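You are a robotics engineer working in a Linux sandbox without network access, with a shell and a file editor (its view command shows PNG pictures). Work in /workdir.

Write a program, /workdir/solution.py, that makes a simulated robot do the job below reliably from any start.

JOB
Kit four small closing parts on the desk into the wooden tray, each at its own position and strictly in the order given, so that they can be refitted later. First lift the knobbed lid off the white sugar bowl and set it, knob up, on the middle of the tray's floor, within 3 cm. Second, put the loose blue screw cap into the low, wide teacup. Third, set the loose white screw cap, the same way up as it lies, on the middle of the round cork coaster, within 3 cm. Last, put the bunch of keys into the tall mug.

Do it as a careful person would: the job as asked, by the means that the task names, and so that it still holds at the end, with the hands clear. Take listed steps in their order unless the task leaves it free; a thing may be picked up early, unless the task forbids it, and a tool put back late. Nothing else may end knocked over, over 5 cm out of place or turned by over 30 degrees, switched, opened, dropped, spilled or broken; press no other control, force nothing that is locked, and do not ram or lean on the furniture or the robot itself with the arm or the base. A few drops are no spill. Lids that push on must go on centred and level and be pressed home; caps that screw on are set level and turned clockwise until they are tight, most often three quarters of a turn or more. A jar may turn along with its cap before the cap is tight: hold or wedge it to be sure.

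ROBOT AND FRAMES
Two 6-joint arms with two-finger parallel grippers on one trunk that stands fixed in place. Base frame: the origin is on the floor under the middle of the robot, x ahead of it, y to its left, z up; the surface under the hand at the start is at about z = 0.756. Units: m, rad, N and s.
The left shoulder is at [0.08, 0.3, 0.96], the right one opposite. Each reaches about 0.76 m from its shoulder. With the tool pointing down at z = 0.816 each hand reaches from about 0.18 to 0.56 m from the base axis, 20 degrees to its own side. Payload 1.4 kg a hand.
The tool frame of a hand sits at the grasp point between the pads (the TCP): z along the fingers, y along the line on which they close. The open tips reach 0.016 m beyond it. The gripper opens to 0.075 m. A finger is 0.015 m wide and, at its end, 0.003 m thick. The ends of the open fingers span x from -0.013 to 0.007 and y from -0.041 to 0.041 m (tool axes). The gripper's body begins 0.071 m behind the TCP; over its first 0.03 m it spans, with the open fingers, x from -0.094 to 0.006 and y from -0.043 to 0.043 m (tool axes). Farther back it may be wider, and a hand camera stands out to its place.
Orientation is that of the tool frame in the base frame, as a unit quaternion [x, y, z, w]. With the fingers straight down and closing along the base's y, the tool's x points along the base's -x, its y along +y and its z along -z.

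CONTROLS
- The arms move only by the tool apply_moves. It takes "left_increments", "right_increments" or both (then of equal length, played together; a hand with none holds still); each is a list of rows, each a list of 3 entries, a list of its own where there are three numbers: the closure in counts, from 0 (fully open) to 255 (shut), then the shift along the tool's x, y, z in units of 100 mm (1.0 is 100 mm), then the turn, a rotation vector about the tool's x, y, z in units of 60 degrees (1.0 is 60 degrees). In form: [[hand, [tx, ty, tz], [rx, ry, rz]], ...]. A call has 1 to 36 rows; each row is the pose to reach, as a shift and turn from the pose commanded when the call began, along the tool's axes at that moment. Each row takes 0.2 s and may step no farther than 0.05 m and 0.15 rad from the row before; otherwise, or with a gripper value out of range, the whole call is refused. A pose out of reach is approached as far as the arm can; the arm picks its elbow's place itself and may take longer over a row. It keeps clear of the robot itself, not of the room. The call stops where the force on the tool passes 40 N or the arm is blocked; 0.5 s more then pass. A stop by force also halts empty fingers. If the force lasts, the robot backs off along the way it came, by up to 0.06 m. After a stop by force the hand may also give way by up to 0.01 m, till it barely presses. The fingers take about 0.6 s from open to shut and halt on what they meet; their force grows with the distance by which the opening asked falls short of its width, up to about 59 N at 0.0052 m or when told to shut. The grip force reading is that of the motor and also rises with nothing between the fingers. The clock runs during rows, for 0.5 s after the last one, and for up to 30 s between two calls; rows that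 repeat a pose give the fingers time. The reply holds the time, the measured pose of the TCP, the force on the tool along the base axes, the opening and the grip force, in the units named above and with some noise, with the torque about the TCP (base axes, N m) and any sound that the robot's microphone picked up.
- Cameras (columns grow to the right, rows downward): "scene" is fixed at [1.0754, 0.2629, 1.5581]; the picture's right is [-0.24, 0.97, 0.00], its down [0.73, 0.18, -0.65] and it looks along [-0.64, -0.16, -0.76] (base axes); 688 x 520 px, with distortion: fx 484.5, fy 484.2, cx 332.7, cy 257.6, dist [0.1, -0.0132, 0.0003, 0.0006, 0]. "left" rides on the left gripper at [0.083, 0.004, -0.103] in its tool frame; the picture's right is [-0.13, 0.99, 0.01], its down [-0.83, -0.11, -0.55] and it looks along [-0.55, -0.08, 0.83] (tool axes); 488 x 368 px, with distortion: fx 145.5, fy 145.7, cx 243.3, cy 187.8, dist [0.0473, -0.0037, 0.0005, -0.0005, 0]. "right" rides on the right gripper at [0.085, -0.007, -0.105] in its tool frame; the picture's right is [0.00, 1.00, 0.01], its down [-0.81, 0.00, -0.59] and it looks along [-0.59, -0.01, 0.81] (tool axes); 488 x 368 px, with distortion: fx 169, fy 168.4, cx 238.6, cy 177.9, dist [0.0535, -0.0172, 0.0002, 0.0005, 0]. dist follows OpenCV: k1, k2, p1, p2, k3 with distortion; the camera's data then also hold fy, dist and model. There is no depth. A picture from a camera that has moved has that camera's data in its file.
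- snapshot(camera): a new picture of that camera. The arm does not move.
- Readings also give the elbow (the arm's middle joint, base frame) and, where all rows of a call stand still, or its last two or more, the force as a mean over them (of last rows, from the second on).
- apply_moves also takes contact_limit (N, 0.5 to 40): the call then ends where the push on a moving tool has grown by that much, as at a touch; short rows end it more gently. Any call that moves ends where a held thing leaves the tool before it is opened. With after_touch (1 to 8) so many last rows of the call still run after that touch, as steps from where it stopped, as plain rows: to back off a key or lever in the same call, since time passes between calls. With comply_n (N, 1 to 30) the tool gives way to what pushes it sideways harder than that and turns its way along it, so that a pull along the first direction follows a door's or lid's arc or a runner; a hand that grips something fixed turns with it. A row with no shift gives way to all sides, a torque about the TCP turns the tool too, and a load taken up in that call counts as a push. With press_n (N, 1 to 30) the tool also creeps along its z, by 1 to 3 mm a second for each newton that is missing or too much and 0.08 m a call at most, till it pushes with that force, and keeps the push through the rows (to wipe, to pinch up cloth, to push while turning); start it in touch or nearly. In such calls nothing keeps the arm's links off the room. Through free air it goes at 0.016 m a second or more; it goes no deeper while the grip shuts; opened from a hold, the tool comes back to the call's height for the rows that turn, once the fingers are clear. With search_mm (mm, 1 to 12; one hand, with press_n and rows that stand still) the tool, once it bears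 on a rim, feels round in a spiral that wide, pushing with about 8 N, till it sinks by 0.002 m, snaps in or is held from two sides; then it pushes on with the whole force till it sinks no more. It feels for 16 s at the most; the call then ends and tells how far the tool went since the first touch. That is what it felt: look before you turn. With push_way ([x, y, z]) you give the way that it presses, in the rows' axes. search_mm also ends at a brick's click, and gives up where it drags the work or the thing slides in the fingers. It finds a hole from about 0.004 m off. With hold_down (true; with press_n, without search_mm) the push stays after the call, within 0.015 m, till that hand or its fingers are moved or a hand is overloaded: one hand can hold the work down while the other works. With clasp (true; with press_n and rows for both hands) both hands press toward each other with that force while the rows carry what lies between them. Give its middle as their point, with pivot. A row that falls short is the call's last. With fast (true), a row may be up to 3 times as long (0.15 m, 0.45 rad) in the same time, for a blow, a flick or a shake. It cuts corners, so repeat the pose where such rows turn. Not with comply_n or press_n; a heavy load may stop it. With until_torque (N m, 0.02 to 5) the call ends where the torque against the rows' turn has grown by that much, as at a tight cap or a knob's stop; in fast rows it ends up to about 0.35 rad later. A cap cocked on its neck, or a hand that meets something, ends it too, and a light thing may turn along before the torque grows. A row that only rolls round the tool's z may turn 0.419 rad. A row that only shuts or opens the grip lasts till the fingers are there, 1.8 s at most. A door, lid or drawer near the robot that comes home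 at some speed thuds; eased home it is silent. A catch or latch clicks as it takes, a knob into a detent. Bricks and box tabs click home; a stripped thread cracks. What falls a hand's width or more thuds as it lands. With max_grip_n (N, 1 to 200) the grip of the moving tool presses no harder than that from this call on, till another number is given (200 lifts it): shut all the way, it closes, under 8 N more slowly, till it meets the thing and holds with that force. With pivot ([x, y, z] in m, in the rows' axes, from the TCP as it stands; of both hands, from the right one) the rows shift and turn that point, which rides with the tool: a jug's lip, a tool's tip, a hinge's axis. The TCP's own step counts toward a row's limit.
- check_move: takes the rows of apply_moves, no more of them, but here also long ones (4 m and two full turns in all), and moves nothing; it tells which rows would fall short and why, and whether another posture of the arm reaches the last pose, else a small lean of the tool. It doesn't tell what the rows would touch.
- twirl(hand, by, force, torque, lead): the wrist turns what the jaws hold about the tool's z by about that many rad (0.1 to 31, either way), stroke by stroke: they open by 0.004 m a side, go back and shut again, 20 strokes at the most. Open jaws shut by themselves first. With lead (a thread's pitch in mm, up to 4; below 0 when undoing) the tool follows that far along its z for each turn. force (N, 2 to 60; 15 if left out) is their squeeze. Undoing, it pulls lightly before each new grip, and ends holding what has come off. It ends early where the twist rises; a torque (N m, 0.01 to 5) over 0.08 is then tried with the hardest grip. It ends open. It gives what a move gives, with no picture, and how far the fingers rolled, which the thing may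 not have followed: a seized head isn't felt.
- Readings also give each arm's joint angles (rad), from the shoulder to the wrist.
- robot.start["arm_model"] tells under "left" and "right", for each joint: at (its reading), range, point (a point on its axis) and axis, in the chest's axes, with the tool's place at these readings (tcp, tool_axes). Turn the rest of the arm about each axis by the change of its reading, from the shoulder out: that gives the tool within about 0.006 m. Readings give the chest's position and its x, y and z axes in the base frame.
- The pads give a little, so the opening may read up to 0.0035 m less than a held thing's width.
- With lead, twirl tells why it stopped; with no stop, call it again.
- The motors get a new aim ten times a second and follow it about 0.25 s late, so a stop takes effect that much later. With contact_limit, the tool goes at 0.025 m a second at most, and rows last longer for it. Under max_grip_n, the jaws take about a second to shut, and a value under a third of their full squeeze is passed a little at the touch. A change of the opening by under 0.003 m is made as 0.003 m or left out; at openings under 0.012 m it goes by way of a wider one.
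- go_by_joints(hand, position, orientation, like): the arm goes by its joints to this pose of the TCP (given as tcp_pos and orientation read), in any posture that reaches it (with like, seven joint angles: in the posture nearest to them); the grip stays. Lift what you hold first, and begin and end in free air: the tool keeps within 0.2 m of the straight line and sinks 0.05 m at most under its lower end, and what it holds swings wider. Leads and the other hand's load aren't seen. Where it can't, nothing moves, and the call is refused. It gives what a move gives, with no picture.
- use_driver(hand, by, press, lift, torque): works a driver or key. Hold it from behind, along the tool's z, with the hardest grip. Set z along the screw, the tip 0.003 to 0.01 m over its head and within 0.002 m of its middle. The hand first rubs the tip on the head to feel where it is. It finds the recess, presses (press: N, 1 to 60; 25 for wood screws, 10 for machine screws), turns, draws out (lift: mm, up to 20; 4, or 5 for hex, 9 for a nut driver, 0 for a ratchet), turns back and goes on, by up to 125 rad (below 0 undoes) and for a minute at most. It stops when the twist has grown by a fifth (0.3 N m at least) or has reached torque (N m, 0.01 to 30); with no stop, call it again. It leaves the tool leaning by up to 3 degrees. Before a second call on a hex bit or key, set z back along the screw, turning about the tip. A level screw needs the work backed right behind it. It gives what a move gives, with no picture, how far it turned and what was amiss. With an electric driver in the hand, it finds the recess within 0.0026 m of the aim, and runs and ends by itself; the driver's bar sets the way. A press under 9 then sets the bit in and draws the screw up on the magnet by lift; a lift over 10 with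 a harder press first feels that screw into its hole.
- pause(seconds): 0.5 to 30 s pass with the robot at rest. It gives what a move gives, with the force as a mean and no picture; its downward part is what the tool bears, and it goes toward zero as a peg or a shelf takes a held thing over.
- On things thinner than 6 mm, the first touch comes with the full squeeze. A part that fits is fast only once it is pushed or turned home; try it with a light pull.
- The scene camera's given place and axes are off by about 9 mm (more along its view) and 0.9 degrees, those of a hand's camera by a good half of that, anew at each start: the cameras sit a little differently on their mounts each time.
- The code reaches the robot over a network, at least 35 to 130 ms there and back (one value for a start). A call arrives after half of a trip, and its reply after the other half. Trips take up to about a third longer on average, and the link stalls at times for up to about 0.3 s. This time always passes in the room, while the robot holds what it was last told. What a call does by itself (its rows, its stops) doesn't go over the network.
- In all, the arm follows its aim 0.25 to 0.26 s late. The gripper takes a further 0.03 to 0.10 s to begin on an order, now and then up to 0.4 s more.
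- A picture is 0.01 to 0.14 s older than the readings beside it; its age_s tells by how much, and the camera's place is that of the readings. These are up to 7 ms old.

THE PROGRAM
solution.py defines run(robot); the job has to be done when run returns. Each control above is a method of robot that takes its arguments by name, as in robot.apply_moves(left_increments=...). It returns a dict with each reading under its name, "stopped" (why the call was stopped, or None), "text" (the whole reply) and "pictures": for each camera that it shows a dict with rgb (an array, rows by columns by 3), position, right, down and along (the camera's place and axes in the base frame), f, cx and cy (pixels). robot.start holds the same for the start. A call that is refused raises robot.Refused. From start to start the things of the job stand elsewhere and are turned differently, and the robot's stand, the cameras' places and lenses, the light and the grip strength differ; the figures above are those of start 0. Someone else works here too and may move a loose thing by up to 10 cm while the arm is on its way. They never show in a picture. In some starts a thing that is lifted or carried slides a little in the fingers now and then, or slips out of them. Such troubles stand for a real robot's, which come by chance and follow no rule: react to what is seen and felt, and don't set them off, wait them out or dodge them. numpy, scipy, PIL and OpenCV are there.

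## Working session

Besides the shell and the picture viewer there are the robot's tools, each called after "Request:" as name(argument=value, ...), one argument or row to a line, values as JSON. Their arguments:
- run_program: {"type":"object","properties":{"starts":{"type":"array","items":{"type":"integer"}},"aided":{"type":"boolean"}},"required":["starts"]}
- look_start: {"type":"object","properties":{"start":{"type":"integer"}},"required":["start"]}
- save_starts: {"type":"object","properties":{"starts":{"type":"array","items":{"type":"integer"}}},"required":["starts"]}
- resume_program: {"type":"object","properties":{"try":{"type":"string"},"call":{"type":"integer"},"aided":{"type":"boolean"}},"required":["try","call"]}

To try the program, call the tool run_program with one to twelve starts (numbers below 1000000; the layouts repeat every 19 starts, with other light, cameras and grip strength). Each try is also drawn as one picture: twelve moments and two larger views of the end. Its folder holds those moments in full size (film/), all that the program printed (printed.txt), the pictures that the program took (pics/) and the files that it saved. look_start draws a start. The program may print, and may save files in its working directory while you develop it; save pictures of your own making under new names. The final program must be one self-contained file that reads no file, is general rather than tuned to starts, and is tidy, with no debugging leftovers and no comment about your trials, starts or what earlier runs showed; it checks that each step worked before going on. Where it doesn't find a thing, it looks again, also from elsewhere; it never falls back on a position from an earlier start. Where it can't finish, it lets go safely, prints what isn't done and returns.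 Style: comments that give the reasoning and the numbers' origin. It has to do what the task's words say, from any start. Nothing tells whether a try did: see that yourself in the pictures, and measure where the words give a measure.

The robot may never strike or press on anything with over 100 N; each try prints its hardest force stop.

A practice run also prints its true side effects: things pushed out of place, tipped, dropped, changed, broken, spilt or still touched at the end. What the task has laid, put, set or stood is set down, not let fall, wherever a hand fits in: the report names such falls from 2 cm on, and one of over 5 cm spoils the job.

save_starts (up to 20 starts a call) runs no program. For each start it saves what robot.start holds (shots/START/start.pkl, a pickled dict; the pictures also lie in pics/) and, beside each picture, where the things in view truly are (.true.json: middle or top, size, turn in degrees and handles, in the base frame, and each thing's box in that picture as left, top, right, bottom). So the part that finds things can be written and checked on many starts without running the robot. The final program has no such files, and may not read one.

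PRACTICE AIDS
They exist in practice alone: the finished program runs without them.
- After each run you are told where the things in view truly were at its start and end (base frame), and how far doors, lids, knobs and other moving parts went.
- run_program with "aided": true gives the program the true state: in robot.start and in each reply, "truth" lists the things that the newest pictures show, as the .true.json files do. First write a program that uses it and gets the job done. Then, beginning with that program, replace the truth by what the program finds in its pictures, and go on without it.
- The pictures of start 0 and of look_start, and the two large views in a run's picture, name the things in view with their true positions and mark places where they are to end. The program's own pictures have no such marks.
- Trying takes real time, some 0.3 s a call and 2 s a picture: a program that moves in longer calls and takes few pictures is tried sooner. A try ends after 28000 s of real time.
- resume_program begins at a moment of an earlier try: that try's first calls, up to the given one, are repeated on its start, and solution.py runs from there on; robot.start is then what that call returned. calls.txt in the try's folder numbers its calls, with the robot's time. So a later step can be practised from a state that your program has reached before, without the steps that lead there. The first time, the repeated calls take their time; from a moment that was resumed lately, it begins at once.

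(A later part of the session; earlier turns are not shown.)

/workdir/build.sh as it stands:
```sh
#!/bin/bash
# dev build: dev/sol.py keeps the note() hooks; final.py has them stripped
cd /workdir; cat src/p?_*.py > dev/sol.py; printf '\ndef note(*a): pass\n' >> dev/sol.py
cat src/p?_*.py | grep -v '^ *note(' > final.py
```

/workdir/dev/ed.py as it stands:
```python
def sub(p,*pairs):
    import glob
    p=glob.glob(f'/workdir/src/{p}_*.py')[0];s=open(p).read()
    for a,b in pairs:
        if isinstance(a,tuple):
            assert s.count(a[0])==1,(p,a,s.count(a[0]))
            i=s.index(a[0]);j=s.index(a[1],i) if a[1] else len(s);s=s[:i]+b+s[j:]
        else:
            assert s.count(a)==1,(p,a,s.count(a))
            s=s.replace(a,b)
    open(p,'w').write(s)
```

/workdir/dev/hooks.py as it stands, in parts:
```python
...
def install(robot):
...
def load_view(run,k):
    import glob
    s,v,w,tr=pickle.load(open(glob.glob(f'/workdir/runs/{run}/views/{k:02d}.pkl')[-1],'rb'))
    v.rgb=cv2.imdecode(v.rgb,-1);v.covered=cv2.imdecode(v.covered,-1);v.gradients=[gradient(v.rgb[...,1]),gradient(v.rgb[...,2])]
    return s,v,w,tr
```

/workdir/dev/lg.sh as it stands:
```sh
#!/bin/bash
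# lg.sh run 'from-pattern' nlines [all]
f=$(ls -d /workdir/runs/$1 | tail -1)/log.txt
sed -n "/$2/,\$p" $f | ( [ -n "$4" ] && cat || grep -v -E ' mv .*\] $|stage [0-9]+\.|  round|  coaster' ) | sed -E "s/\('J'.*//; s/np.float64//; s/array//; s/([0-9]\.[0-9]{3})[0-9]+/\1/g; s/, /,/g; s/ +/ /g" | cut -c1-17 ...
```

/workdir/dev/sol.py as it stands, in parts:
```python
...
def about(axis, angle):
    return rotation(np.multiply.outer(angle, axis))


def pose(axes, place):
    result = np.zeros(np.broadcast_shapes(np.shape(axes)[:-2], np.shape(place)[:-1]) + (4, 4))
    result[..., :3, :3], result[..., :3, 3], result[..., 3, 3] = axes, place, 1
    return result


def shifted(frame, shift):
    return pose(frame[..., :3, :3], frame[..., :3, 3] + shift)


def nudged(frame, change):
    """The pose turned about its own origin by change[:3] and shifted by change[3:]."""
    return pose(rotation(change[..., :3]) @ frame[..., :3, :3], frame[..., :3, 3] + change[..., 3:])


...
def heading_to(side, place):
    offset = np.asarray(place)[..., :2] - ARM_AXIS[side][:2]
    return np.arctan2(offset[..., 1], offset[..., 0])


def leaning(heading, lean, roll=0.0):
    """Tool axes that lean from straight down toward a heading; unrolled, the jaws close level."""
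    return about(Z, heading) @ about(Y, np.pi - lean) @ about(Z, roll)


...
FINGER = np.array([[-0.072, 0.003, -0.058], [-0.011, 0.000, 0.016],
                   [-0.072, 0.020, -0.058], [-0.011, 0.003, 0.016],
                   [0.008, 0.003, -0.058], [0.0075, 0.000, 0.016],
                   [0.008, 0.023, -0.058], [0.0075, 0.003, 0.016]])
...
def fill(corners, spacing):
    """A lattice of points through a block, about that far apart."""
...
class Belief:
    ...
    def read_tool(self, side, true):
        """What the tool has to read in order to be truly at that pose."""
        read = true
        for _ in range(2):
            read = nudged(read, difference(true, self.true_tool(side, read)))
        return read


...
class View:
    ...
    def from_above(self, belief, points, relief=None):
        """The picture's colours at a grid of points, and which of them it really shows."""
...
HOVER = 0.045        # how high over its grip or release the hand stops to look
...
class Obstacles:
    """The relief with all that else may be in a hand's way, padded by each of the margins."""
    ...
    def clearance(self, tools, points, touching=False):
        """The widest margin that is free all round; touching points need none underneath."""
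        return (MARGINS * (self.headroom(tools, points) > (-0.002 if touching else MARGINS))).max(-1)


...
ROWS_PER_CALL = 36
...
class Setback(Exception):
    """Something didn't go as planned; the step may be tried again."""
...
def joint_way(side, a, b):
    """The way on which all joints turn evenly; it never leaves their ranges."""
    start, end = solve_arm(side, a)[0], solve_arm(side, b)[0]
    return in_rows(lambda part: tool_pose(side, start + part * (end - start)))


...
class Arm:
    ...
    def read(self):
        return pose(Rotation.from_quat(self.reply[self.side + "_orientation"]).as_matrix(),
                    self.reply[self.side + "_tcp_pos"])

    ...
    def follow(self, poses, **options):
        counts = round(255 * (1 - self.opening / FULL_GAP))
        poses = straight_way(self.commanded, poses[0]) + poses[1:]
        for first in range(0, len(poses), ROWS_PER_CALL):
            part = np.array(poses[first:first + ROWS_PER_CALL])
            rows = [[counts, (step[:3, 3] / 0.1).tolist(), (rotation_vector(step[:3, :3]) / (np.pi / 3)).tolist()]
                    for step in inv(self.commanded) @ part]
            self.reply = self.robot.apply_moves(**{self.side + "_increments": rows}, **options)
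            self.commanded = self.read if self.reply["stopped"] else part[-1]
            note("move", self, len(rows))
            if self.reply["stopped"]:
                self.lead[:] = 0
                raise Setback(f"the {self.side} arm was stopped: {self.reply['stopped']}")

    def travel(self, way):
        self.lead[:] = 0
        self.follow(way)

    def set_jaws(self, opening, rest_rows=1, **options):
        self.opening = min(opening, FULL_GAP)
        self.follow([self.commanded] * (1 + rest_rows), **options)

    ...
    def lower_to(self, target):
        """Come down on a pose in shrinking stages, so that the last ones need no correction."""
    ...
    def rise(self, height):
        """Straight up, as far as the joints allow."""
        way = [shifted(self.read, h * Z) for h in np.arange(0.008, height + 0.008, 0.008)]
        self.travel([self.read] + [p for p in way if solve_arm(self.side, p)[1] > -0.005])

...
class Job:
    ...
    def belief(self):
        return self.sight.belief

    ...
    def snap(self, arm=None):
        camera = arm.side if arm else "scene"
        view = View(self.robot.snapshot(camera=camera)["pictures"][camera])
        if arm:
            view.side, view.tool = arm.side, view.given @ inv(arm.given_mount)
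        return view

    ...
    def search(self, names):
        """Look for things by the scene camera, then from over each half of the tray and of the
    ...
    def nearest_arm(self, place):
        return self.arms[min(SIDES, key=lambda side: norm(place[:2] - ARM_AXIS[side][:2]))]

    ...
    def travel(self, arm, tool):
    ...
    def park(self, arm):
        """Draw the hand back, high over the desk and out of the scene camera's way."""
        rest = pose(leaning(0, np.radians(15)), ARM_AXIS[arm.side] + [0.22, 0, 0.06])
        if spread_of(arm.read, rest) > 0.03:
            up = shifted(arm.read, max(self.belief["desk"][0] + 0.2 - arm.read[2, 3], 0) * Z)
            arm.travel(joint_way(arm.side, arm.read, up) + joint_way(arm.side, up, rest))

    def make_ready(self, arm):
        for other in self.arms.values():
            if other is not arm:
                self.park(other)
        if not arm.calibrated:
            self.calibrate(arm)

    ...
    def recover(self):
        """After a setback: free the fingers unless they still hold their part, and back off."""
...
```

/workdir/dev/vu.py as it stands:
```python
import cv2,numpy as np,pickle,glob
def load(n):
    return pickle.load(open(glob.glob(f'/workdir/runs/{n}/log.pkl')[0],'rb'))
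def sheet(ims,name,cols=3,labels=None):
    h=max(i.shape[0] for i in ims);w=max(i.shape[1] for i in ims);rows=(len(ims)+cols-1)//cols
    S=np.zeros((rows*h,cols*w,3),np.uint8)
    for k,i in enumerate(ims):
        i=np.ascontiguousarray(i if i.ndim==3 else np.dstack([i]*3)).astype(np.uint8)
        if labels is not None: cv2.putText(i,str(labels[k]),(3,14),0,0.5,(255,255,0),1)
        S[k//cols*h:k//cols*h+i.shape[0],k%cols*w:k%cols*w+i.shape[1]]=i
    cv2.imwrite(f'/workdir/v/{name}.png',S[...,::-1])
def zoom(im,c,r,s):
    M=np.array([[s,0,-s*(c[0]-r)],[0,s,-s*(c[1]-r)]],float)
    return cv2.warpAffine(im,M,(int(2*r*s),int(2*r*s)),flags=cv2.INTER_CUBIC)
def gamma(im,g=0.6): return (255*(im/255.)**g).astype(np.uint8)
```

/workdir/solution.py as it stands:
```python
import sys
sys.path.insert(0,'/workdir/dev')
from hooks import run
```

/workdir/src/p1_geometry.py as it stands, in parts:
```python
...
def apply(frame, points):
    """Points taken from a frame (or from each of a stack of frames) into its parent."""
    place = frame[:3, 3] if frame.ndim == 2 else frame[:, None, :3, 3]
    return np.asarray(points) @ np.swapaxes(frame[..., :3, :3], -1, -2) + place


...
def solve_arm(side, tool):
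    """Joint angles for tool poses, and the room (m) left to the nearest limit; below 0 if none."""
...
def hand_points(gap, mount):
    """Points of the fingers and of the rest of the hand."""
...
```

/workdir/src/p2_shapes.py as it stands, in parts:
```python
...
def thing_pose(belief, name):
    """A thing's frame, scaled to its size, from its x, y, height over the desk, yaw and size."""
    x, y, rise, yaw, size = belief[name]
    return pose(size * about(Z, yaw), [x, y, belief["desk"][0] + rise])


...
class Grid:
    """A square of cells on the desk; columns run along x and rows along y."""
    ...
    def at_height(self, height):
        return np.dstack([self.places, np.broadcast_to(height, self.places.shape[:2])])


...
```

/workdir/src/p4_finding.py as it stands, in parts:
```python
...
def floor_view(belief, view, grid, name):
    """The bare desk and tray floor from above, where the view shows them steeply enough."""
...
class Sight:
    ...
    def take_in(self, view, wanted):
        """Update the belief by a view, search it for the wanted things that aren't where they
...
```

```bash
cd /workdir; grep -B9 -A3 'DOWN blue' runs/008_start7/log.txt | tail -15 | sed 's/, /,/g; s/ \+/ /g'; grep -B7 -A2 'DOWN blue' runs/008_start0/log.txt | tail -12 | sed 's/, /,/g; s/ \+/ /g'; grep -h -B2 -A1 'DOWN keys' runs/008_start[0127]/log.txt | grep mv | sed 's/, /,/g; s/ \+/ /g' | cut -c1-120
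```

```text
 117 stage 22.0 [-0.0,-0.3,0.2]
 118 mv r 1 t101.3 at [506.6,-131.1,811.0] lag [-1.2,15.9,-2.3,-1.4,0.1,-7.8] gap 0.0319 F [0.0,-0.8,1.4] 
 119 mv r 1 t102.1 at [505.0,-129.9,805.9] lag [0.6,7.7,-7.2,1.0,-0.9,-3.9] gap 0.0319 F [-9.9,-4.6,1.0] 
 119 stage 11.0 [2.5,-1.0,3.9]
 120 mv r 1 t102.9 at [508.3,-130.8,805.9] lag [0.7,7.2,-8.1,0.2,-1.0,-6.0] gap 0.0319 F [-4.0,-0.2,1.3] 
 120 stage 5.0 [-0.8,-0.1,-2.1]
 121 mv r 1 t103.7 at [509.0,-130.0,800.3] lag [-0.3,12.6,-8.9,-1.4,-1.9,-7.5] gap 0.0319 F [-0.2,0.5,2.0] 
 122 mv r 1 t104.6 at [507.3,-131.3,796.8] lag [-4.4,9.5,-6.4,-1.2,-1.5,-5.5] gap 0.0319 F [-4.3,-0.8,1.5] 
 122 stage 0 [0.2,0.4,2.0]
 122 DOWN blue cap lean 16 head 21 at [504.7,-129.6,797.5] desk [759.2]
 124 mv r 4 t106.2 at [508.5,-130.5,797.3] lag [-7.5,15.0,-4.5,-2.4,-2.3,-6.0] gap 0.0352 F [-0.9,-0.4,1.7] 
 124 DOWN blue cap lean 16 head 21 at [505.8,-128.8,798.0] desk [759.2]
 128 mv r 10 t108.8 at [503.0,-132.8,853.0] lag [14.1,-34.4,-1.0,5.5,2.3,16.3] gap 0.0357 F [-0.7,-0.5,-4.1] 
 131 mv r 15 t112.4 at [280.4,-300.4,1019.9] lag [5.9,-3.2,0.8,-0.4,0.4,0.1] gap 0.0389 F [3.8,0.6,2.9] 
 133 VIEW 15 scene miss {'blue cap','teacup'} seen bo li mu tr wh desk [759.2] {} 
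 131 mv r 1 t110.7 at [483.5,-53.3,812.8] lag [-4.2,12.8,-0.2,-1.5,-2.3,-8.1] gap 0.0317 F [2.8,2.5,0.9] 
 131 mv r 1 t111.5 at [482.1,-55.7,805.6] lag [-3.9,12.6,-0.7,-1.2,-1.5,-7.0] gap 0.0317 F [0.5,1.3,1.9] 
 131 stage 11.0 [0.3,0.7,1.0]
 132 mv r 1 t112.3 at [482.4,-55.4,800.5] lag [-3.6,12.5,-1.3,-1.1,-1.1,-6.9] gap 0.0317 F [-1.8,-0.2,1.4] 
 132 stage 5.0 [0.0,0.4,0.1]
 133 mv r 1 t113.0 at [482.0,-55.2,795.1] lag [-3.6,12.5,-1.3,-0.7,-1.3,-6.5] gap 0.0317 F [-5.5,-3.1,1.0] 
 133 stage 0 [0.4,0.2,0.5]
 133 DOWN blue cap lean 16 head 15 at [486.4,-51.7,794.9] desk [754.7]
 136 mv r 4 t114.6 at [483.0,-54.5,796.3] lag [-3.6,12.5,-1.3,-1.7,-2.0,-7.7] gap 0.0386 F [-2.4,-0.4,2.0] 
 136 DOWN blue cap lean 16 head 15 at [487.4,-51.0,796.1] desk [754.7]
 139 mv r 10 t117.2 at [481.6,-55.3,860.0] lag [8.0,-13.0,-1.3,1.4,0.8,8.3] gap 0.0388 F [-0.7,-1.4,-1.6] 
 141 mv r 17 t121.2 at [282.2,-299.3,1021.8] lag [5.9,-7.1,0.8,-2.2,-0.7,-1.8] gap 0.0388 F [2.4,0.5,2.3] 
 208 mv l 1 t179.1 at [357.7,148.9,772.0] lag [5.3,11.3,4.2,-3.2,0.7,-10.3] gap 0.0629 F [-0.1,1.4,4.7] 
 209 mv l 4 t180.7 at [359.4,147.2,771.5] lag [13.0,16.0,2.6,-4.9,2.4,-9.8] gap 0.0431 F [-2.2,0.9,5.8] 
 232 mv l 1 t198.4 at [718.7,92.9,866.5] lag [-4.4,-13.0,3.1,4.8,0.1,1.6] gap 0.0429 F [-3.3,1.9,2.0] 
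 234 mv l 4 t200.2 at [717.8,92.6,865.2] lag [-6.7,-18.3,1.9,5.7,0.4,2.9] gap 0.05 F [-1.1,0.1,-0.5] 
 236 mv l 7 t202.2 at [716.8,92.6,897.5] lag [-6.3,-18.2,2.5,1.0,0.0,15.7] gap 0.05 F [-0.3,0.0,-2.4] 
 201 mv r 1 t174.3 at [494.1,-174.9,786.5] lag [-6.9,15.7,6.2,-3.5,-1.2,-11.6] gap 0.0626 F [-2.0,-0.7,2.7] 
 202 mv r 4 t175.2 at [499.7,-175.3,790.9] lag [0.0,0.0,0.0,0.0,0.0,0.0] gap 0.009 F [-3.5,-1.4,2.1] {'stopped': 'stoppe
 229 mv r 1 t201.3 at [495.5,-163.5,786.0] lag [-6.6,-1.6,2.2,1.9,-2.0,-6.2] gap 0.0626 F [-3.1,-0.1,3.3] {'stops so far
 231 mv r 4 t202.9 at [499.0,-164.7,788.1] lag [-3.9,10.9,4.6,-1.6,-0.8,-8.3] gap 0.0358 F [-3.8,-1.3,3.9] {'stops so fa
 255 mv r 1 t220.3 at [600.4,151.7,885.1] lag [0.0,-15.2,-5.3,2.6,0.5,2.1] gap 0.0356 F [0.0,0.1,1.2] {'stops so far': '
 256 mv r 4 t221.9 at [600.1,152.0,885.2] lag [-1.5,-15.7,-6.5,2.9,0.2,2.0] gap 0.0427 F [-0.1,0.7,1.2] {'stops so far':
 258 mv r 7 t223.9 at [597.0,150.3,912.0] lag [19.9,-26.5,-0.3,3.1,1.7,21.2] gap 0.0427 F [0.8,0.4,-3.4] {'stops so far'
 200 mv l 1 t178.5 at [484.3,-44.3,781.8] lag [11.8,18.7,-1.7,-4.4,4.4,-13.7] gap 0.0624 F [5.4,-4.7,5.3] 
 202 mv l 4 t180.3 at [488.4,-47.9,787.9] lag [29.0,36.5,-1.5,-8.5,8.0,-19.8] gap 0.0 F [-2.2,1.8,3.0] 
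 246 mv l 1 t228.9 at [485.1,-44.6,782.2] lag [8.8,12.5,-1.9,-2.1,1.1,-10.8] gap 0.0628 F [-4.2,3.4,2.5] 
 248 mv l 4 t230.7 at [490.7,-50.7,787.7] lag [34.4,29.1,-1.0,-7.7,7.2,-16.3] gap 0.0 F [-2.1,0.0,3.0] 
 270 mv l 1 t256.5 at [483.7,-47.6,781.8] lag [-1.3,3.5,-5.7,-1.1,-1.1,-12.8] gap 0.0632 F [-5.1,4.9,3.3] 
 272 mv l 4 t258.3 at [490.8,-56.3,788.0] lag [37.6,32.7,-1.3,-8.2,7.6,-19.0] gap 0.0 F [0.7,0.7,3.8] 
 292 mv l 1 t282.3 at [486.4,-50.9,781.8] lag [10.4,6.1,2.1,-1.8,1.2,-14.2] gap 0.0628 F [3.6,-2.4,5.3] 
 294 mv l 4 t284.1 at [489.6,-56.9,787.4] lag [31.3,22.1,6.8,-5.0,7.2,-19.8] gap 0.0 F [-4.1,3.9,3.9] 
 315 mv l 1 t309.3 at [488.2,-53.0,782.3] lag [19.1,20.6,-3.8,-4.8,3.7,-12.3] gap 0.0626 F [3.7,-1.9,3.0] 
 317 mv l 4 t310.9 at [485.4,-52.7,781.3] lag [21.0,5.6,0.4,-2.0,3.4,-11.3] gap 0.0494 F [-4.9,4.6,1.8] 
 210 mv l 1 t182.5 at [449.9,118.0,778.1] lag [8.2,8.7,0.1,-0.3,1.6,-14.4] gap 0.0628 F [-3.6,0.6,6.0] 
 211 mv l 4 t184.3 at [460.5,116.9,783.1] lag [7.3,47.4,4.1,-10.9,2.7,-19.4] gap 0.0 F [-3.6,1.7,7.5] 
 236 mv l 1 t210.1 at [464.9,110.2,778.7] lag [2.3,9.7,5.2,-2.5,1.1,-13.3] gap 0.0546 F [-2.1,0.5,4.5] 
 238 mv l 4 t212.1 at [468.1,116.1,777.7] lag [-23.2,21.9,-8.7,-5.7,-4.8,-12.3] gap 0.0 F [-1.6,0.7,5.9] {'heard': 'thud
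```

```bash
cd /workdir/dev; cat > z7.py <<'E'
from hooks import *
from vu import *
ims=[]
for run,ks in (('008_start0',[27]),('008_start1',[27,30]),('008_start2',[27,33,39])):
  for k in ks:
    s,v,w,tr=load_view(run,k)
    if v.side is None: s,v,w,tr=load_view(run,k+1)
    if v.side is None: s,v,w,tr=load_view(run,k+2)
    s.take_in(v,{'keys'});b=s.belief;g=Grid((0,0),0.045,0.0002)
    rgb,_=v.from_above(b,apply(thing_pose(b,'keys'),g.at_height(0.004)));rgb=gamma(rgb,0.6)
    rgb[::50]//=2;rgb[25::50]=rgb[25::50];ims.append(rgb[::-1].copy())
    print([(t['centre'],t['size'],t['yaw'],t.get('tilt'),t['foot_top_z']) for t in tr if 'keys' in t['name']],np.degrees(b['keys'][3]))
sheet(ims,'a',3)
E
python3 z7.py
```

```text
[([0.362, 0.151, 0.759], [0.07, 0.064, 0.007], 9.0, 0, [0.756, 0.762])] 8.000000000000002
[([0.491, -0.17, 0.771], [0.07, 0.064, 0.007], 89.0, 0, [0.768, 0.775])] 90.0
[([0.498, -0.159, 0.771], [0.07, 0.064, 0.007], 52.0, 0, [0.768, 0.775])] 52.0
[([0.491, -0.031, 0.762], [0.07, 0.064, 0.007], 8.0, 0, [0.758, 0.765])] 8.000000000000002
[([0.492, -0.036, 0.762], [0.07, 0.064, 0.007], -19.0, 0, [0.758, 0.765])] 340.0
[([0.492, -0.046, 0.762], [0.07, 0.064, 0.007], -62.0, 0, [0.758, 0.765])] 296.0
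```

View /workdir/v/a.png

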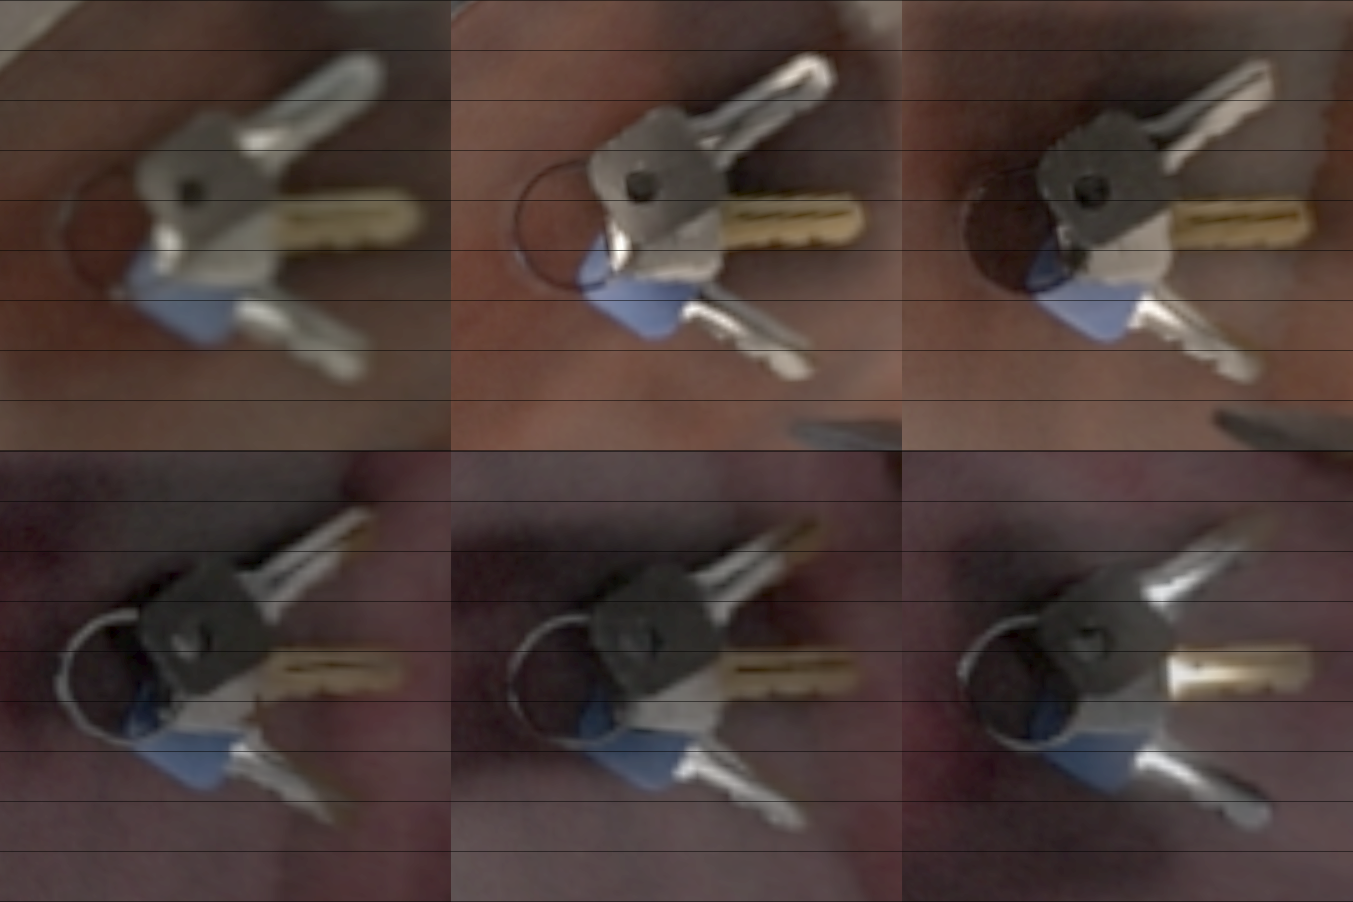

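```bash
cd /workdir/dev; python3 - <<'E'
from ed import sub
sub('p1',(('    fingers = np.vstack(parts[:2])',None),'    return np.vstack(parts[:2]), np.vstack(parts[2:])\n\n\n'))
E
../build.sh; cat > exp2.py <<'E'
import hooks,sol
from sol import *
HOLDS=dict(heads=((-0.0035,-0.0013),0,0.045,0.016),brass=((0.025,0.0005),0,0.008,0.010),top=((0.019,0.0245),35,0.008,0.012),ring=((-0.023,-0.001),0,0.025,0.012))
def run(robot):
    hooks.install(robot);job=Job(robot);F=open('exp.txt','w')
    for a in job.arms.values(): job.park(a)
    job.search({'keys'});arm=job.nearest_arm(job.belief['keys']);job.make_ready(arm)
    def tk():
        t=[t for t in robot.snapshot(camera=arm.side)['truth'] if 'keys' in t['name']]
        return t and (t[0]['centre'],t[0]['yaw'],t[0]['tilt'])
    for hold,lean,force in TRIALS:
      try:
        p,ang,w,sp=HOLDS[hold];lean=np.radians(lean)
        def T():
            th=thing_pose(job.belief,'keys');h=job.belief['keys'][3]+np.radians(ang)
            pad=fill(FINGER,0.002)*[1,0,1]@leaning(0,lean).T;lo=pad[:,2].min();pinch=[pad[pad[:,2]<lo+0.004,0].mean(),0,lo]
            t=pose(leaning(h,lean),apply(th,[*p,0])-about(Z,h)@pinch)
            return nudged(t,np.r_[0.02*np.cross(Z,-th[:3,1])*(hold=='heads'),-0.001*Z])
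        arm.opening=0.06;job.travel(arm,shifted(T(),HOVER*Z))
        if 'keys' not in job.take_in(job.snap(arm),{'keys'}): print('lost',file=F);break
        arm.opening=w+sp;t=T();k0=tk();short=arm.lower_to(job.belief.read_tool(arm.side,t));z=arm.read[2,3]
        arm.set_jaws(0,4,max_grip_n=force);g=arm.gap;dz=arm.read[2,3]-z;arm.rise(0.05);k1=tk();here=arm.read
        hi=pose(leaning(heading_to(arm.side,t[:3,3]),1.3),t[:3,3]+[0.12,-0.03,0.2]);arm.travel(joint_way(arm.side,arm.read,hi));k2=tk()
        arm.travel(joint_way(arm.side,arm.read,here));k3=tk();g2=arm.gap
        arm.lower_to(job.belief.read_tool(arm.side,shifted(t,0.002*Z)));arm.set_jaws(g2+0.007,2);arm.rise(0.05)
        print(hold,round(np.degrees(lean)),force,f'short {short*1e3:.1f} dz {dz*1e3:.1f} gap',g,g2,k0,k1,k2 and k2[2],k3,file=F,flush=True)
      except Setback as e:
        print(hold,force,e,file=F,flush=True);job.recover()
TRIALS=[('heads',4,12),('heads',20,12),('heads',20,7),('brass',4,20),('brass',20,20),('brass',35,20),('top',10,20),('top',30,20),('brass',20,40),('ring',10,15),('heads',20,20)]
E
printf "import sys\nsys.path.insert(0,'/workdir/dev')\nfrom exp2 import run\n" > ../solution.py
```

```text
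(no output)
```

Request:
run_program(
  starts=[2],
  aided=true,
)

```text
start 2: the program ran to its end; ended at 63 s after 48 calls; force stops 0; side effects: none; picture: runs/009_start2/film.png
truly, at the start (base frame, m): sugar bowl lid middle [0.49, 0.083, 0.834], turned 1.0 degrees; wooden tray middle [0.706, -0.019, 0.789], turned -91.0 degrees; bottle cap middle [0.49, -0.156, 0.765], turned 174.0 degrees; teacup middle [0.672, -0.159, 0.798], turned 179.0 degrees; bottle cap middle [0.495, 0.211, 0.765], turned 178.0 degrees; coaster middle [0.638, 0.122, 0.77], turned 179.0 degrees; bunch of keys middle [0.491, -0.031, 0.762], turned 8.0 degrees; mug middle [0.76, 0.11, 0.815], turned 179.0 degrees; sugar bowl middle [0.49, 0.083, 0.791], turned 173.0 degrees; crumpled tissue middle [0.726, -0.297, 0.771]; teaspoon middle [0.756, 0.26, 0.765], turned 168.0 degrees; desk left drawer middle [0.615, 0.481, 0.656], slid to 0.0 (shut 0.0, open 0.35); blue cleaning cloth middle [0.747, 0.445, 0.77], its own corners [[0.821, 0.509, 0.761], [0.812, 0.512, 0.767], [0.802, 0.529, 0.768], [0.821, 0.506, 0.776]], 29% lying open; sponge middle [0.715, 0.596, 0.774]
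truly, at the end (base frame, m): sugar bowl lid middle [0.49, 0.083, 0.834], turned 1.0 degrees; wooden tray middle [0.706, -0.019, 0.789], turned -91.0 degrees; bottle cap middle [0.49, -0.156, 0.765], turned 174.0 degrees; teacup middle [0.672, -0.159, 0.798], turned 179.0 degrees; bottle cap middle [0.495, 0.211, 0.765], turned 178.0 degrees; coaster middle [0.638, 0.122, 0.77], turned 179.0 degrees; bunch of keys middle [0.503, -0.021, 0.762], turned 17.0 degrees; mug middle [0.76, 0.11, 0.815], turned 179.0 degrees; sugar bowl middle [0.49, 0.083, 0.791], turned 173.0 degrees; crumpled tissue middle [0.726, -0.297, 0.771]; teaspoon middle [0.756, 0.26, 0.765], turned 168.0 degrees
truly, parts that move: desk left drawer slides from 0 (shut) to 350 (open) mm: 0 at the start, 0 to 0 on the way, 0 at the end
```

```bash
cd /workdir; cat runs/009_start2/exp.txt | sed 's/, /,/g'
```

```text
heads 4 12 short -0.0 dz 6.5 gap 0.0 0.0 ([0.491,-0.031,0.762],8.0,0) ([0.503,-0.021,0.762],17.0,0) 0 ([0.503,-0.021,0.762],17.0,0)
lost
```

```bash
cd /workdir; dev/lg.sh 009_start2 'VIEW 5' 60 all | grep -v stage | sed -n '1p;8,16p'; tail -4 runs/009_start2/log.txt | cut -c1-150; cd dev; python3 - <<'E'
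s=open('exp2.py').read()
s=s.replace("        arm.opening=0.06;job","        job.park(arm);job.search({'keys'});arm.opening=0.06;job").replace("print('lost',file=F);break","print('lost',file=F)")
open('exp2.py','w').write(s)
E
```

```text
 27 VIEW 5 right miss seen bl bo ke li tr wh desk [757.6] {'keys': [488.7,-30.9,0.0]} 
 32 mv r 1 t30.4 at [483.7,-29.3,793.8] lag [6.5,-16.7,-0.5,3.9,-0.0,7.4] gap 0.06 F [-7.8,-3.6,-1.1] 
 33 mv r 1 t31.2 at [490.3,-26.0,807.8] lag [1.0,-8.6,0.8,1.3,-1.1,2.8] gap 0.06 F [-4.8,-1.9,-1.2] 
 33 mv r 1 t32.0 at [488.2,-27.4,792.4] lag [1.9,-6.4,4.2,0.8,-0.7,2.7] gap 0.06 F [-5.6,-2.2,-0.1] 
 34 mv r 1 t32.8 at [488.1,-26.9,786.6] lag [-0.3,-4.4,4.1,0.9,-1.2,2.5] gap 0.06 F [3.5,2.5,-0.6] 
 35 mv r 1 t33.6 at [488.1,-27.0,781.2] lag [-2.3,-4.4,2.1,0.9,-1.1,2.9] gap 0.06 F [10.1,6.5,-0.5] 
 39 mv r 5 t38.8 at [489.9,-27.1,787.7] lag [1.3,5.9,0.7,-0.9,-1.0,-3.6] gap 0.0 F [-7.2,-4.1,0.5] 
 41 mv r 8 t41.0 at [491.4,-27.8,851.6] lag [-6.9,15.6,0.6,-1.5,0.7,-7.9] gap 0.0 F [-7.2,-3.4,0.6] 
 44 mv r 12 t44.1 at [603.9,-60.3,966.6] lag [6.9,-18.1,2.0,-0.7,-2.5,6.5] gap 0.0 F [7.6,4.0,-1.4] 
 47 mv r 12 t47.2 at [493.9,-28.8,856.9] lag [-10.5,9.6,-2.1,-2.5,1.0,-5.3] gap 0.0 F [-7.5,-4.4,0.1] 
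  60    mv r 3 t62.7 at [485.3, -29.9, 818.6] lag [-3.4, 9.9, 0.3, 1.5, 2.5, 7.7] gap 0.06 F [7.6, 4.5, -1.0] 
  61   keys 0.55882543 [array([ 0.49972363, -0.02193576]), np.float64(0.24434609527920614), False]
  63   keys 0.557499 [array([ 0.49915237, -0.02230191]), np.float64(0.2792526803190927), False]
  63 VIEW 6 right miss {'keys'} seen bl bo li tr wh  desk [759.3] {} ('J', [0.6, 0.5, -0.6, 1.7, 3.9, 0.6], 'play', [-1.8, 0.5, -0.4, 2.1, -0.6, -0.1]
```

Request:
run_program(
  starts=[15],
  aided=true,
)

```text
start 15: the program ran to its end; ended at 843 s after 508 calls; force stops 2, the hardest at 54 N; side effects: keys on the floor; picture: runs/010_start15/film.png
truly, at the start (base frame, m): sugar bowl lid middle [0.484, 0.233, 0.83], turned 26.0 degrees; wooden tray middle [0.577, -0.014, 0.785], turned -137.0 degrees; bottle cap middle [0.329, 0.041, 0.761], turned 131.0 degrees; teacup middle [0.453, -0.085, 0.794], turned 133.0 degrees; bottle cap middle [0.601, 0.294, 0.761], turned 127.0 degrees; coaster middle [0.633, 0.133, 0.766], turned 133.0 degrees; bunch of keys middle [0.369, 0.151, 0.758], turned 173.0 degrees; mug middle [0.708, 0.036, 0.811], turned 133.0 degrees; used glass middle [0.452, -0.34, 0.804], turned -170.0 degrees; crumpled tissue middle [0.389, -0.219, 0.767]; sugar bowl middle [0.484, 0.233, 0.787], turned 140.0 degrees; crumpled tissue middle [0.352, -0.415, 0.765]; leftover water bottle middle [0.502, -0.46, 0.861], turned -130.0 degrees; bottle cap middle [0.502, -0.46, 0.964], turned -130.0 degrees; empty drink can middle [0.615, -0.506, 0.809], turned -124.0 degrees; empty water bottle middle [0.517, -0.603, 0.861], turned 150.0 degrees
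truly, at the end (base frame, m): sugar bowl lid middle [0.609, 0.121, 0.787], turned 164.0 degrees; wooden tray middle [0.577, -0.014, 0.785], turned -137.0 degrees; bottle cap middle [0.329, 0.041, 0.761], turned 131.0 degrees; teacup middle [0.453, -0.085, 0.794], turned 133.0 degrees; bottle cap middle [0.601, 0.294, 0.761], turned 127.0 degrees; coaster middle [0.642, 0.125, 0.766], turned 141.0 degrees; mug middle [0.708, 0.036, 0.811], turned 133.0 degrees; sugar bowl middle [0.528, 0.249, 0.787], turned 120.0 degrees; crumpled tissue middle [0.389, -0.219, 0.767]; teaspoon middle [0.773, 0.181, 0.761], turned 133.0 degrees; used glass middle [0.452, -0.34, 0.804], turned -170.0 degrees; bottle cap middle [0.502, -0.46, 0.964], turned -130.0 degrees; leftover water bottle middle [0.502, -0.46, 0.861], turned -130.0 degrees; crumpled tissue middle [0.352, -0.415, 0.765]; blue cleaning cloth middle [0.942, 0.276, 0.766], its own corners [[1.039, 0.267, 0.757], [1.035, 0.276, 0.763], [1.041, 0.295, 0.764], [1.037, 0.265, 0.772]], 29% lying open; empty drink can middle [0.615, -0.506, 0.809], turned -124.0 degrees
truly, parts that move: desk left drawer slides from 0 (shut) to 350 (open) mm: 0 at the start, 0 to 0 on the way, 0 at the end
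```

```bash
cd /workdir; cat runs/010_start15/exp.txt | sed 's/, /,/g'
```

```text
lost
heads 4 12 short 5.2 dz 0.9 gap 0.0 0.0 ([0.369,0.151,0.758],173.0,0) ([0.355,0.173,0.758],-131.0,0) 0 ([0.355,0.173,0.758],-131.0,0)
lost
heads 20 12 short 81.6 dz 1.5 gap 0.0 0.0 ([0.355,0.173,0.758],-131.0,0) ([0.355,0.173,0.758],-131.0,0) 0 ([0.355,0.173,0.758],-131.0,0)
lost
heads 20 7 short 201.9 dz -0.1 gap 0.0 0.0 ([0.355,0.173,0.758],-131.0,0) ([0.355,0.173,0.758],-131.0,0) 0 ([0.355,0.173,0.758],-131.0,0)
lost
brass 4 20 short 211.2 dz -0.7 gap 0.0 0.0 ([0.355,0.173,0.758],-131.0,0) ([0.355,0.173,0.758],-131.0,0) 0 ([0.355,0.173,0.758],-131.0,0)
lost
brass 20 20 short 74.9 dz -2.5 gap 0.0 0.0 ([0.355,0.173,0.758],-131.0,0) ([0.355,0.173,0.758],-131.0,0) 0 ([0.355,0.173,0.758],-131.0,0)
lost
brass 20 the left arm was stopped: stopped in row 7 (left hand): the force on the tool passed its limit at 42 N (the readings are from after the stop); the commanded pose is now the measured one
lost
top 10 20 short 0.2 dz 0.0 gap 0.0 0.0 ([0.275,0.477,-0.002],64.0,180) [] [] []
lost
top 30 20 short 1.7 dz -0.1 gap 0.0 0.0 [] [] [] []
lost
brass 20 40 short 33.9 dz -0.4 gap 0.0 0.0 ([0.275,0.477,-0.002],64.0,180) [] [] []
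lost
ring 15 the left arm was stopped: stopped in row 13 (left hand): the arm was blocked (forearm on something outside); the commanded pose is now the measured one
lost
heads 20 the left arm was stopped: stopped in row 23 (left hand): the force on the tool passed its limit at 54 N (the readings are from after the stop); the commanded pose is now the measured one
```

```bash
cd /workdir/dev; python3 - <<'E'
from ed import sub
sub('p6',('''        for first in range(0, len(poses), ROWS_PER_CALL):
''','''        # Far beyond its limits the arm would take another posture and sweep the desk on the way.
        if solve_arm(self.side, np.array(poses))[1].min() < -0.025:
            self.lead[:] = 0
            raise Setback(f"the {self.side} arm can't reach its pose")
        for first in range(0, len(poses), ROWS_PER_CALL):
'''))
s=open('exp2.py').read()
s=s.replace("            t=pose(leaning(h,lean),apply(th,[*p,0])-about(Z,h)@pinch)\n","            h=h+np.array([0,np.pi]);t=pose(leaning(h,lean),apply(th,[*p,0])-about(Z,h)@pinch);r=solve_arm(arm.side,t)[1];t=t[r.argmax()]\n            if r.max()<0 or Obstacles(job.belief,['keys']).clearance(t[None],hand_points(0.06,arm.mount)[1])[0]<0.004: raise Setback('unreachable')\n").replace("print('lost',file=F)","print('lost',end=' ',file=F)").replace("job.search({'keys'});arm.op","assert not job.search({'keys'});arm.op")
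open('exp2.py','w').write(s)
E
../build.sh
```

```text
(no output)
```

Request:
run_program(
  starts=[5],
  aided=true,
)

```text
start 5: the program ran to its end; ended at 391 s after 331 calls; force stops 0; side effects: none; picture: runs/011_start5/film.png
truly, at the start (base frame, m): sugar bowl lid middle [0.479, 0.273, 0.833], turned 176.0 degrees; wooden tray middle [0.594, 0.061, 0.788], turned -129.0 degrees; bottle cap middle [0.325, 0.095, 0.764], turned 146.0 degrees; teacup middle [0.48, -0.027, 0.797], turned 141.0 degrees; bottle cap middle [0.554, 0.382, 0.764], turned 145.0 degrees; coaster middle [0.628, 0.214, 0.769], turned 141.0 degrees; bunch of keys middle [0.367, 0.165, 0.76], turned 13.0 degrees; mug middle [0.716, 0.129, 0.813], turned 141.0 degrees; sugar bowl middle [0.479, 0.273, 0.789], turned 130.0 degrees; crumpled tissue middle [0.427, -0.369, 0.768]; used glass middle [0.533, -0.276, 0.807], turned 148.0 degrees; crumpled tissue middle [0.437, -0.169, 0.77]; leftover water bottle middle [0.575, -0.394, 0.863], turned -124.0 degrees; crumpled tissue middle [0.252, -0.411, 0.768]; bottle cap middle [0.575, -0.394, 0.966], turned -124.0 degrees; empty water bottle middle [0.642, -0.507, 0.863], turned 101.0 degrees
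truly, at the end (base frame, m): sugar bowl lid middle [0.479, 0.273, 0.833], turned 176.0 degrees; wooden tray middle [0.594, 0.061, 0.788], turned -129.0 degrees; bottle cap middle [0.325, 0.095, 0.764], turned 146.0 degrees; teacup middle [0.48, -0.027, 0.797], turned 141.0 degrees; bottle cap middle [0.554, 0.382, 0.764], turned 145.0 degrees; coaster middle [0.628, 0.214, 0.769], turned 141.0 degrees; bunch of keys middle [0.398, 0.147, 0.76], turned 10.0 degrees; mug middle [0.716, 0.129, 0.813], turned 141.0 degrees; sugar bowl middle [0.479, 0.273, 0.789], turned 130.0 degrees; crumpled tissue middle [0.252, -0.411, 0.768]; crumpled tissue middle [0.427, -0.369, 0.768]; bottle cap middle [0.575, -0.394, 0.966], turned -124.0 degrees; crumpled tissue middle [0.437, -0.169, 0.77]; used glass middle [0.533, -0.276, 0.807], turned 148.0 degrees; leftover water bottle middle [0.575, -0.394, 0.863], turned -124.0 degrees; crumpled tissue middle [0.294, -0.595, 0.768]
```

```bash
cd /workdir; cat runs/011_start5/exp.txt | sed 's/, /,/g'
```

```text
heads 4 12 short 1.3 dz -0.2 gap 0.0435 0.0435 ([0.367,0.165,0.76],13.0,0) ([0.373,0.166,0.809],36.0,1) 69 ([0.371,0.168,0.809],36.0,1)
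heads 20 12 short 1.0 dz 0.9 gap 0.0466 0.0 ([0.376,0.167,0.76],34.0,0) ([0.379,0.162,0.76],29.0,0) 0 ([0.379,0.162,0.76],29.0,0)
heads 20 7 short 0.9 dz 1.3 gap 0.0462 0.0007 ([0.382,0.159,0.76],30.0,0) ([0.385,0.154,0.76],31.0,0) 0 ([0.385,0.154,0.76],31.0,0)
brass 4 20 short 0.5 dz 0.1 gap 0.0075 0.0075 ([0.385,0.153,0.76],31.0,0) ([0.381,0.155,0.807],29.0,1) 68 ([0.379,0.153,0.809],29.0,1)
brass 20 20 short 0.2 dz 0.2 gap 0.0075 0.0075 ([0.384,0.155,0.76],31.0,0) ([0.38,0.157,0.809],29.0,1) 52 ([0.378,0.157,0.81],29.0,1)
brass 35 20 short 0.3 dz -0.1 gap 0.0075 0.0075 ([0.385,0.154,0.76],32.0,0) ([0.382,0.156,0.807],29.0,1) 37 ([0.382,0.157,0.807],29.0,1)
top 10 20 short 1.0 dz -0.1 gap 0.0075 0.0075 ([0.385,0.156,0.76],33.0,0) ([0.382,0.156,0.808],33.0,1) 62 ([0.38,0.156,0.809],33.0,1)
top 20 unreachable
brass 20 40 short 0.3 dz 0.0 gap 0.0075 0.0075 ([0.386,0.155,0.76],38.0,0) ([0.382,0.157,0.808],35.0,1) 52 ([0.382,0.157,0.811],36.0,1)
ring 10 15 short 1.1 dz 0.1 gap 0.0248 0.0248 ([0.384,0.155,0.76],38.0,0) ([0.387,0.155,0.807],24.0,1) 62 ([0.387,0.155,0.809],24.0,1)
heads 20 the left arm was stopped: stopped in row 1 (left hand): the held thing left the tool; the commanded pose is now the measured one
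```

```bash
cd /workdir/dev; cat > z8.py <<'E'
from hooks import *
from vu import *
import glob
ims=[];L=[]
for run,k in (('009_start2',6),('008_start0',30),('008_start1',26),('008_start7',29),('008_start7',26),('008_start7',30),('008_start2',27),('008_start7',31)):
    s,v,w,tr=load_view(run,k);N=[];sol.note=lambda *a:N.append(a);s.take_in(v,{'keys'});n=[a for a in N if a[0]=='keys'][-1]
    g=Grid(n[2][0],0.07,0.001);rgb,sh=floor_view(s.belief,v,g,'keys');im=gamma(rgb,0.7);im[~sh]//=2
    c=cv2.GaussianBlur(rgb.astype(np.float32),(0,0),2);bl=np.log((c[...,2]+12)/(c[...,0]+12))[45:95,45:95].max()
    ims.append(cv2.resize(im,None,fx=2.2,fy=2.2));L.append(f'{run[4:]} {k} {n[1]:.2f} b{bl:.2f}')
sheet(ims,'a',4,L)
E
python3 z8.py
```

```text
(no output)
```

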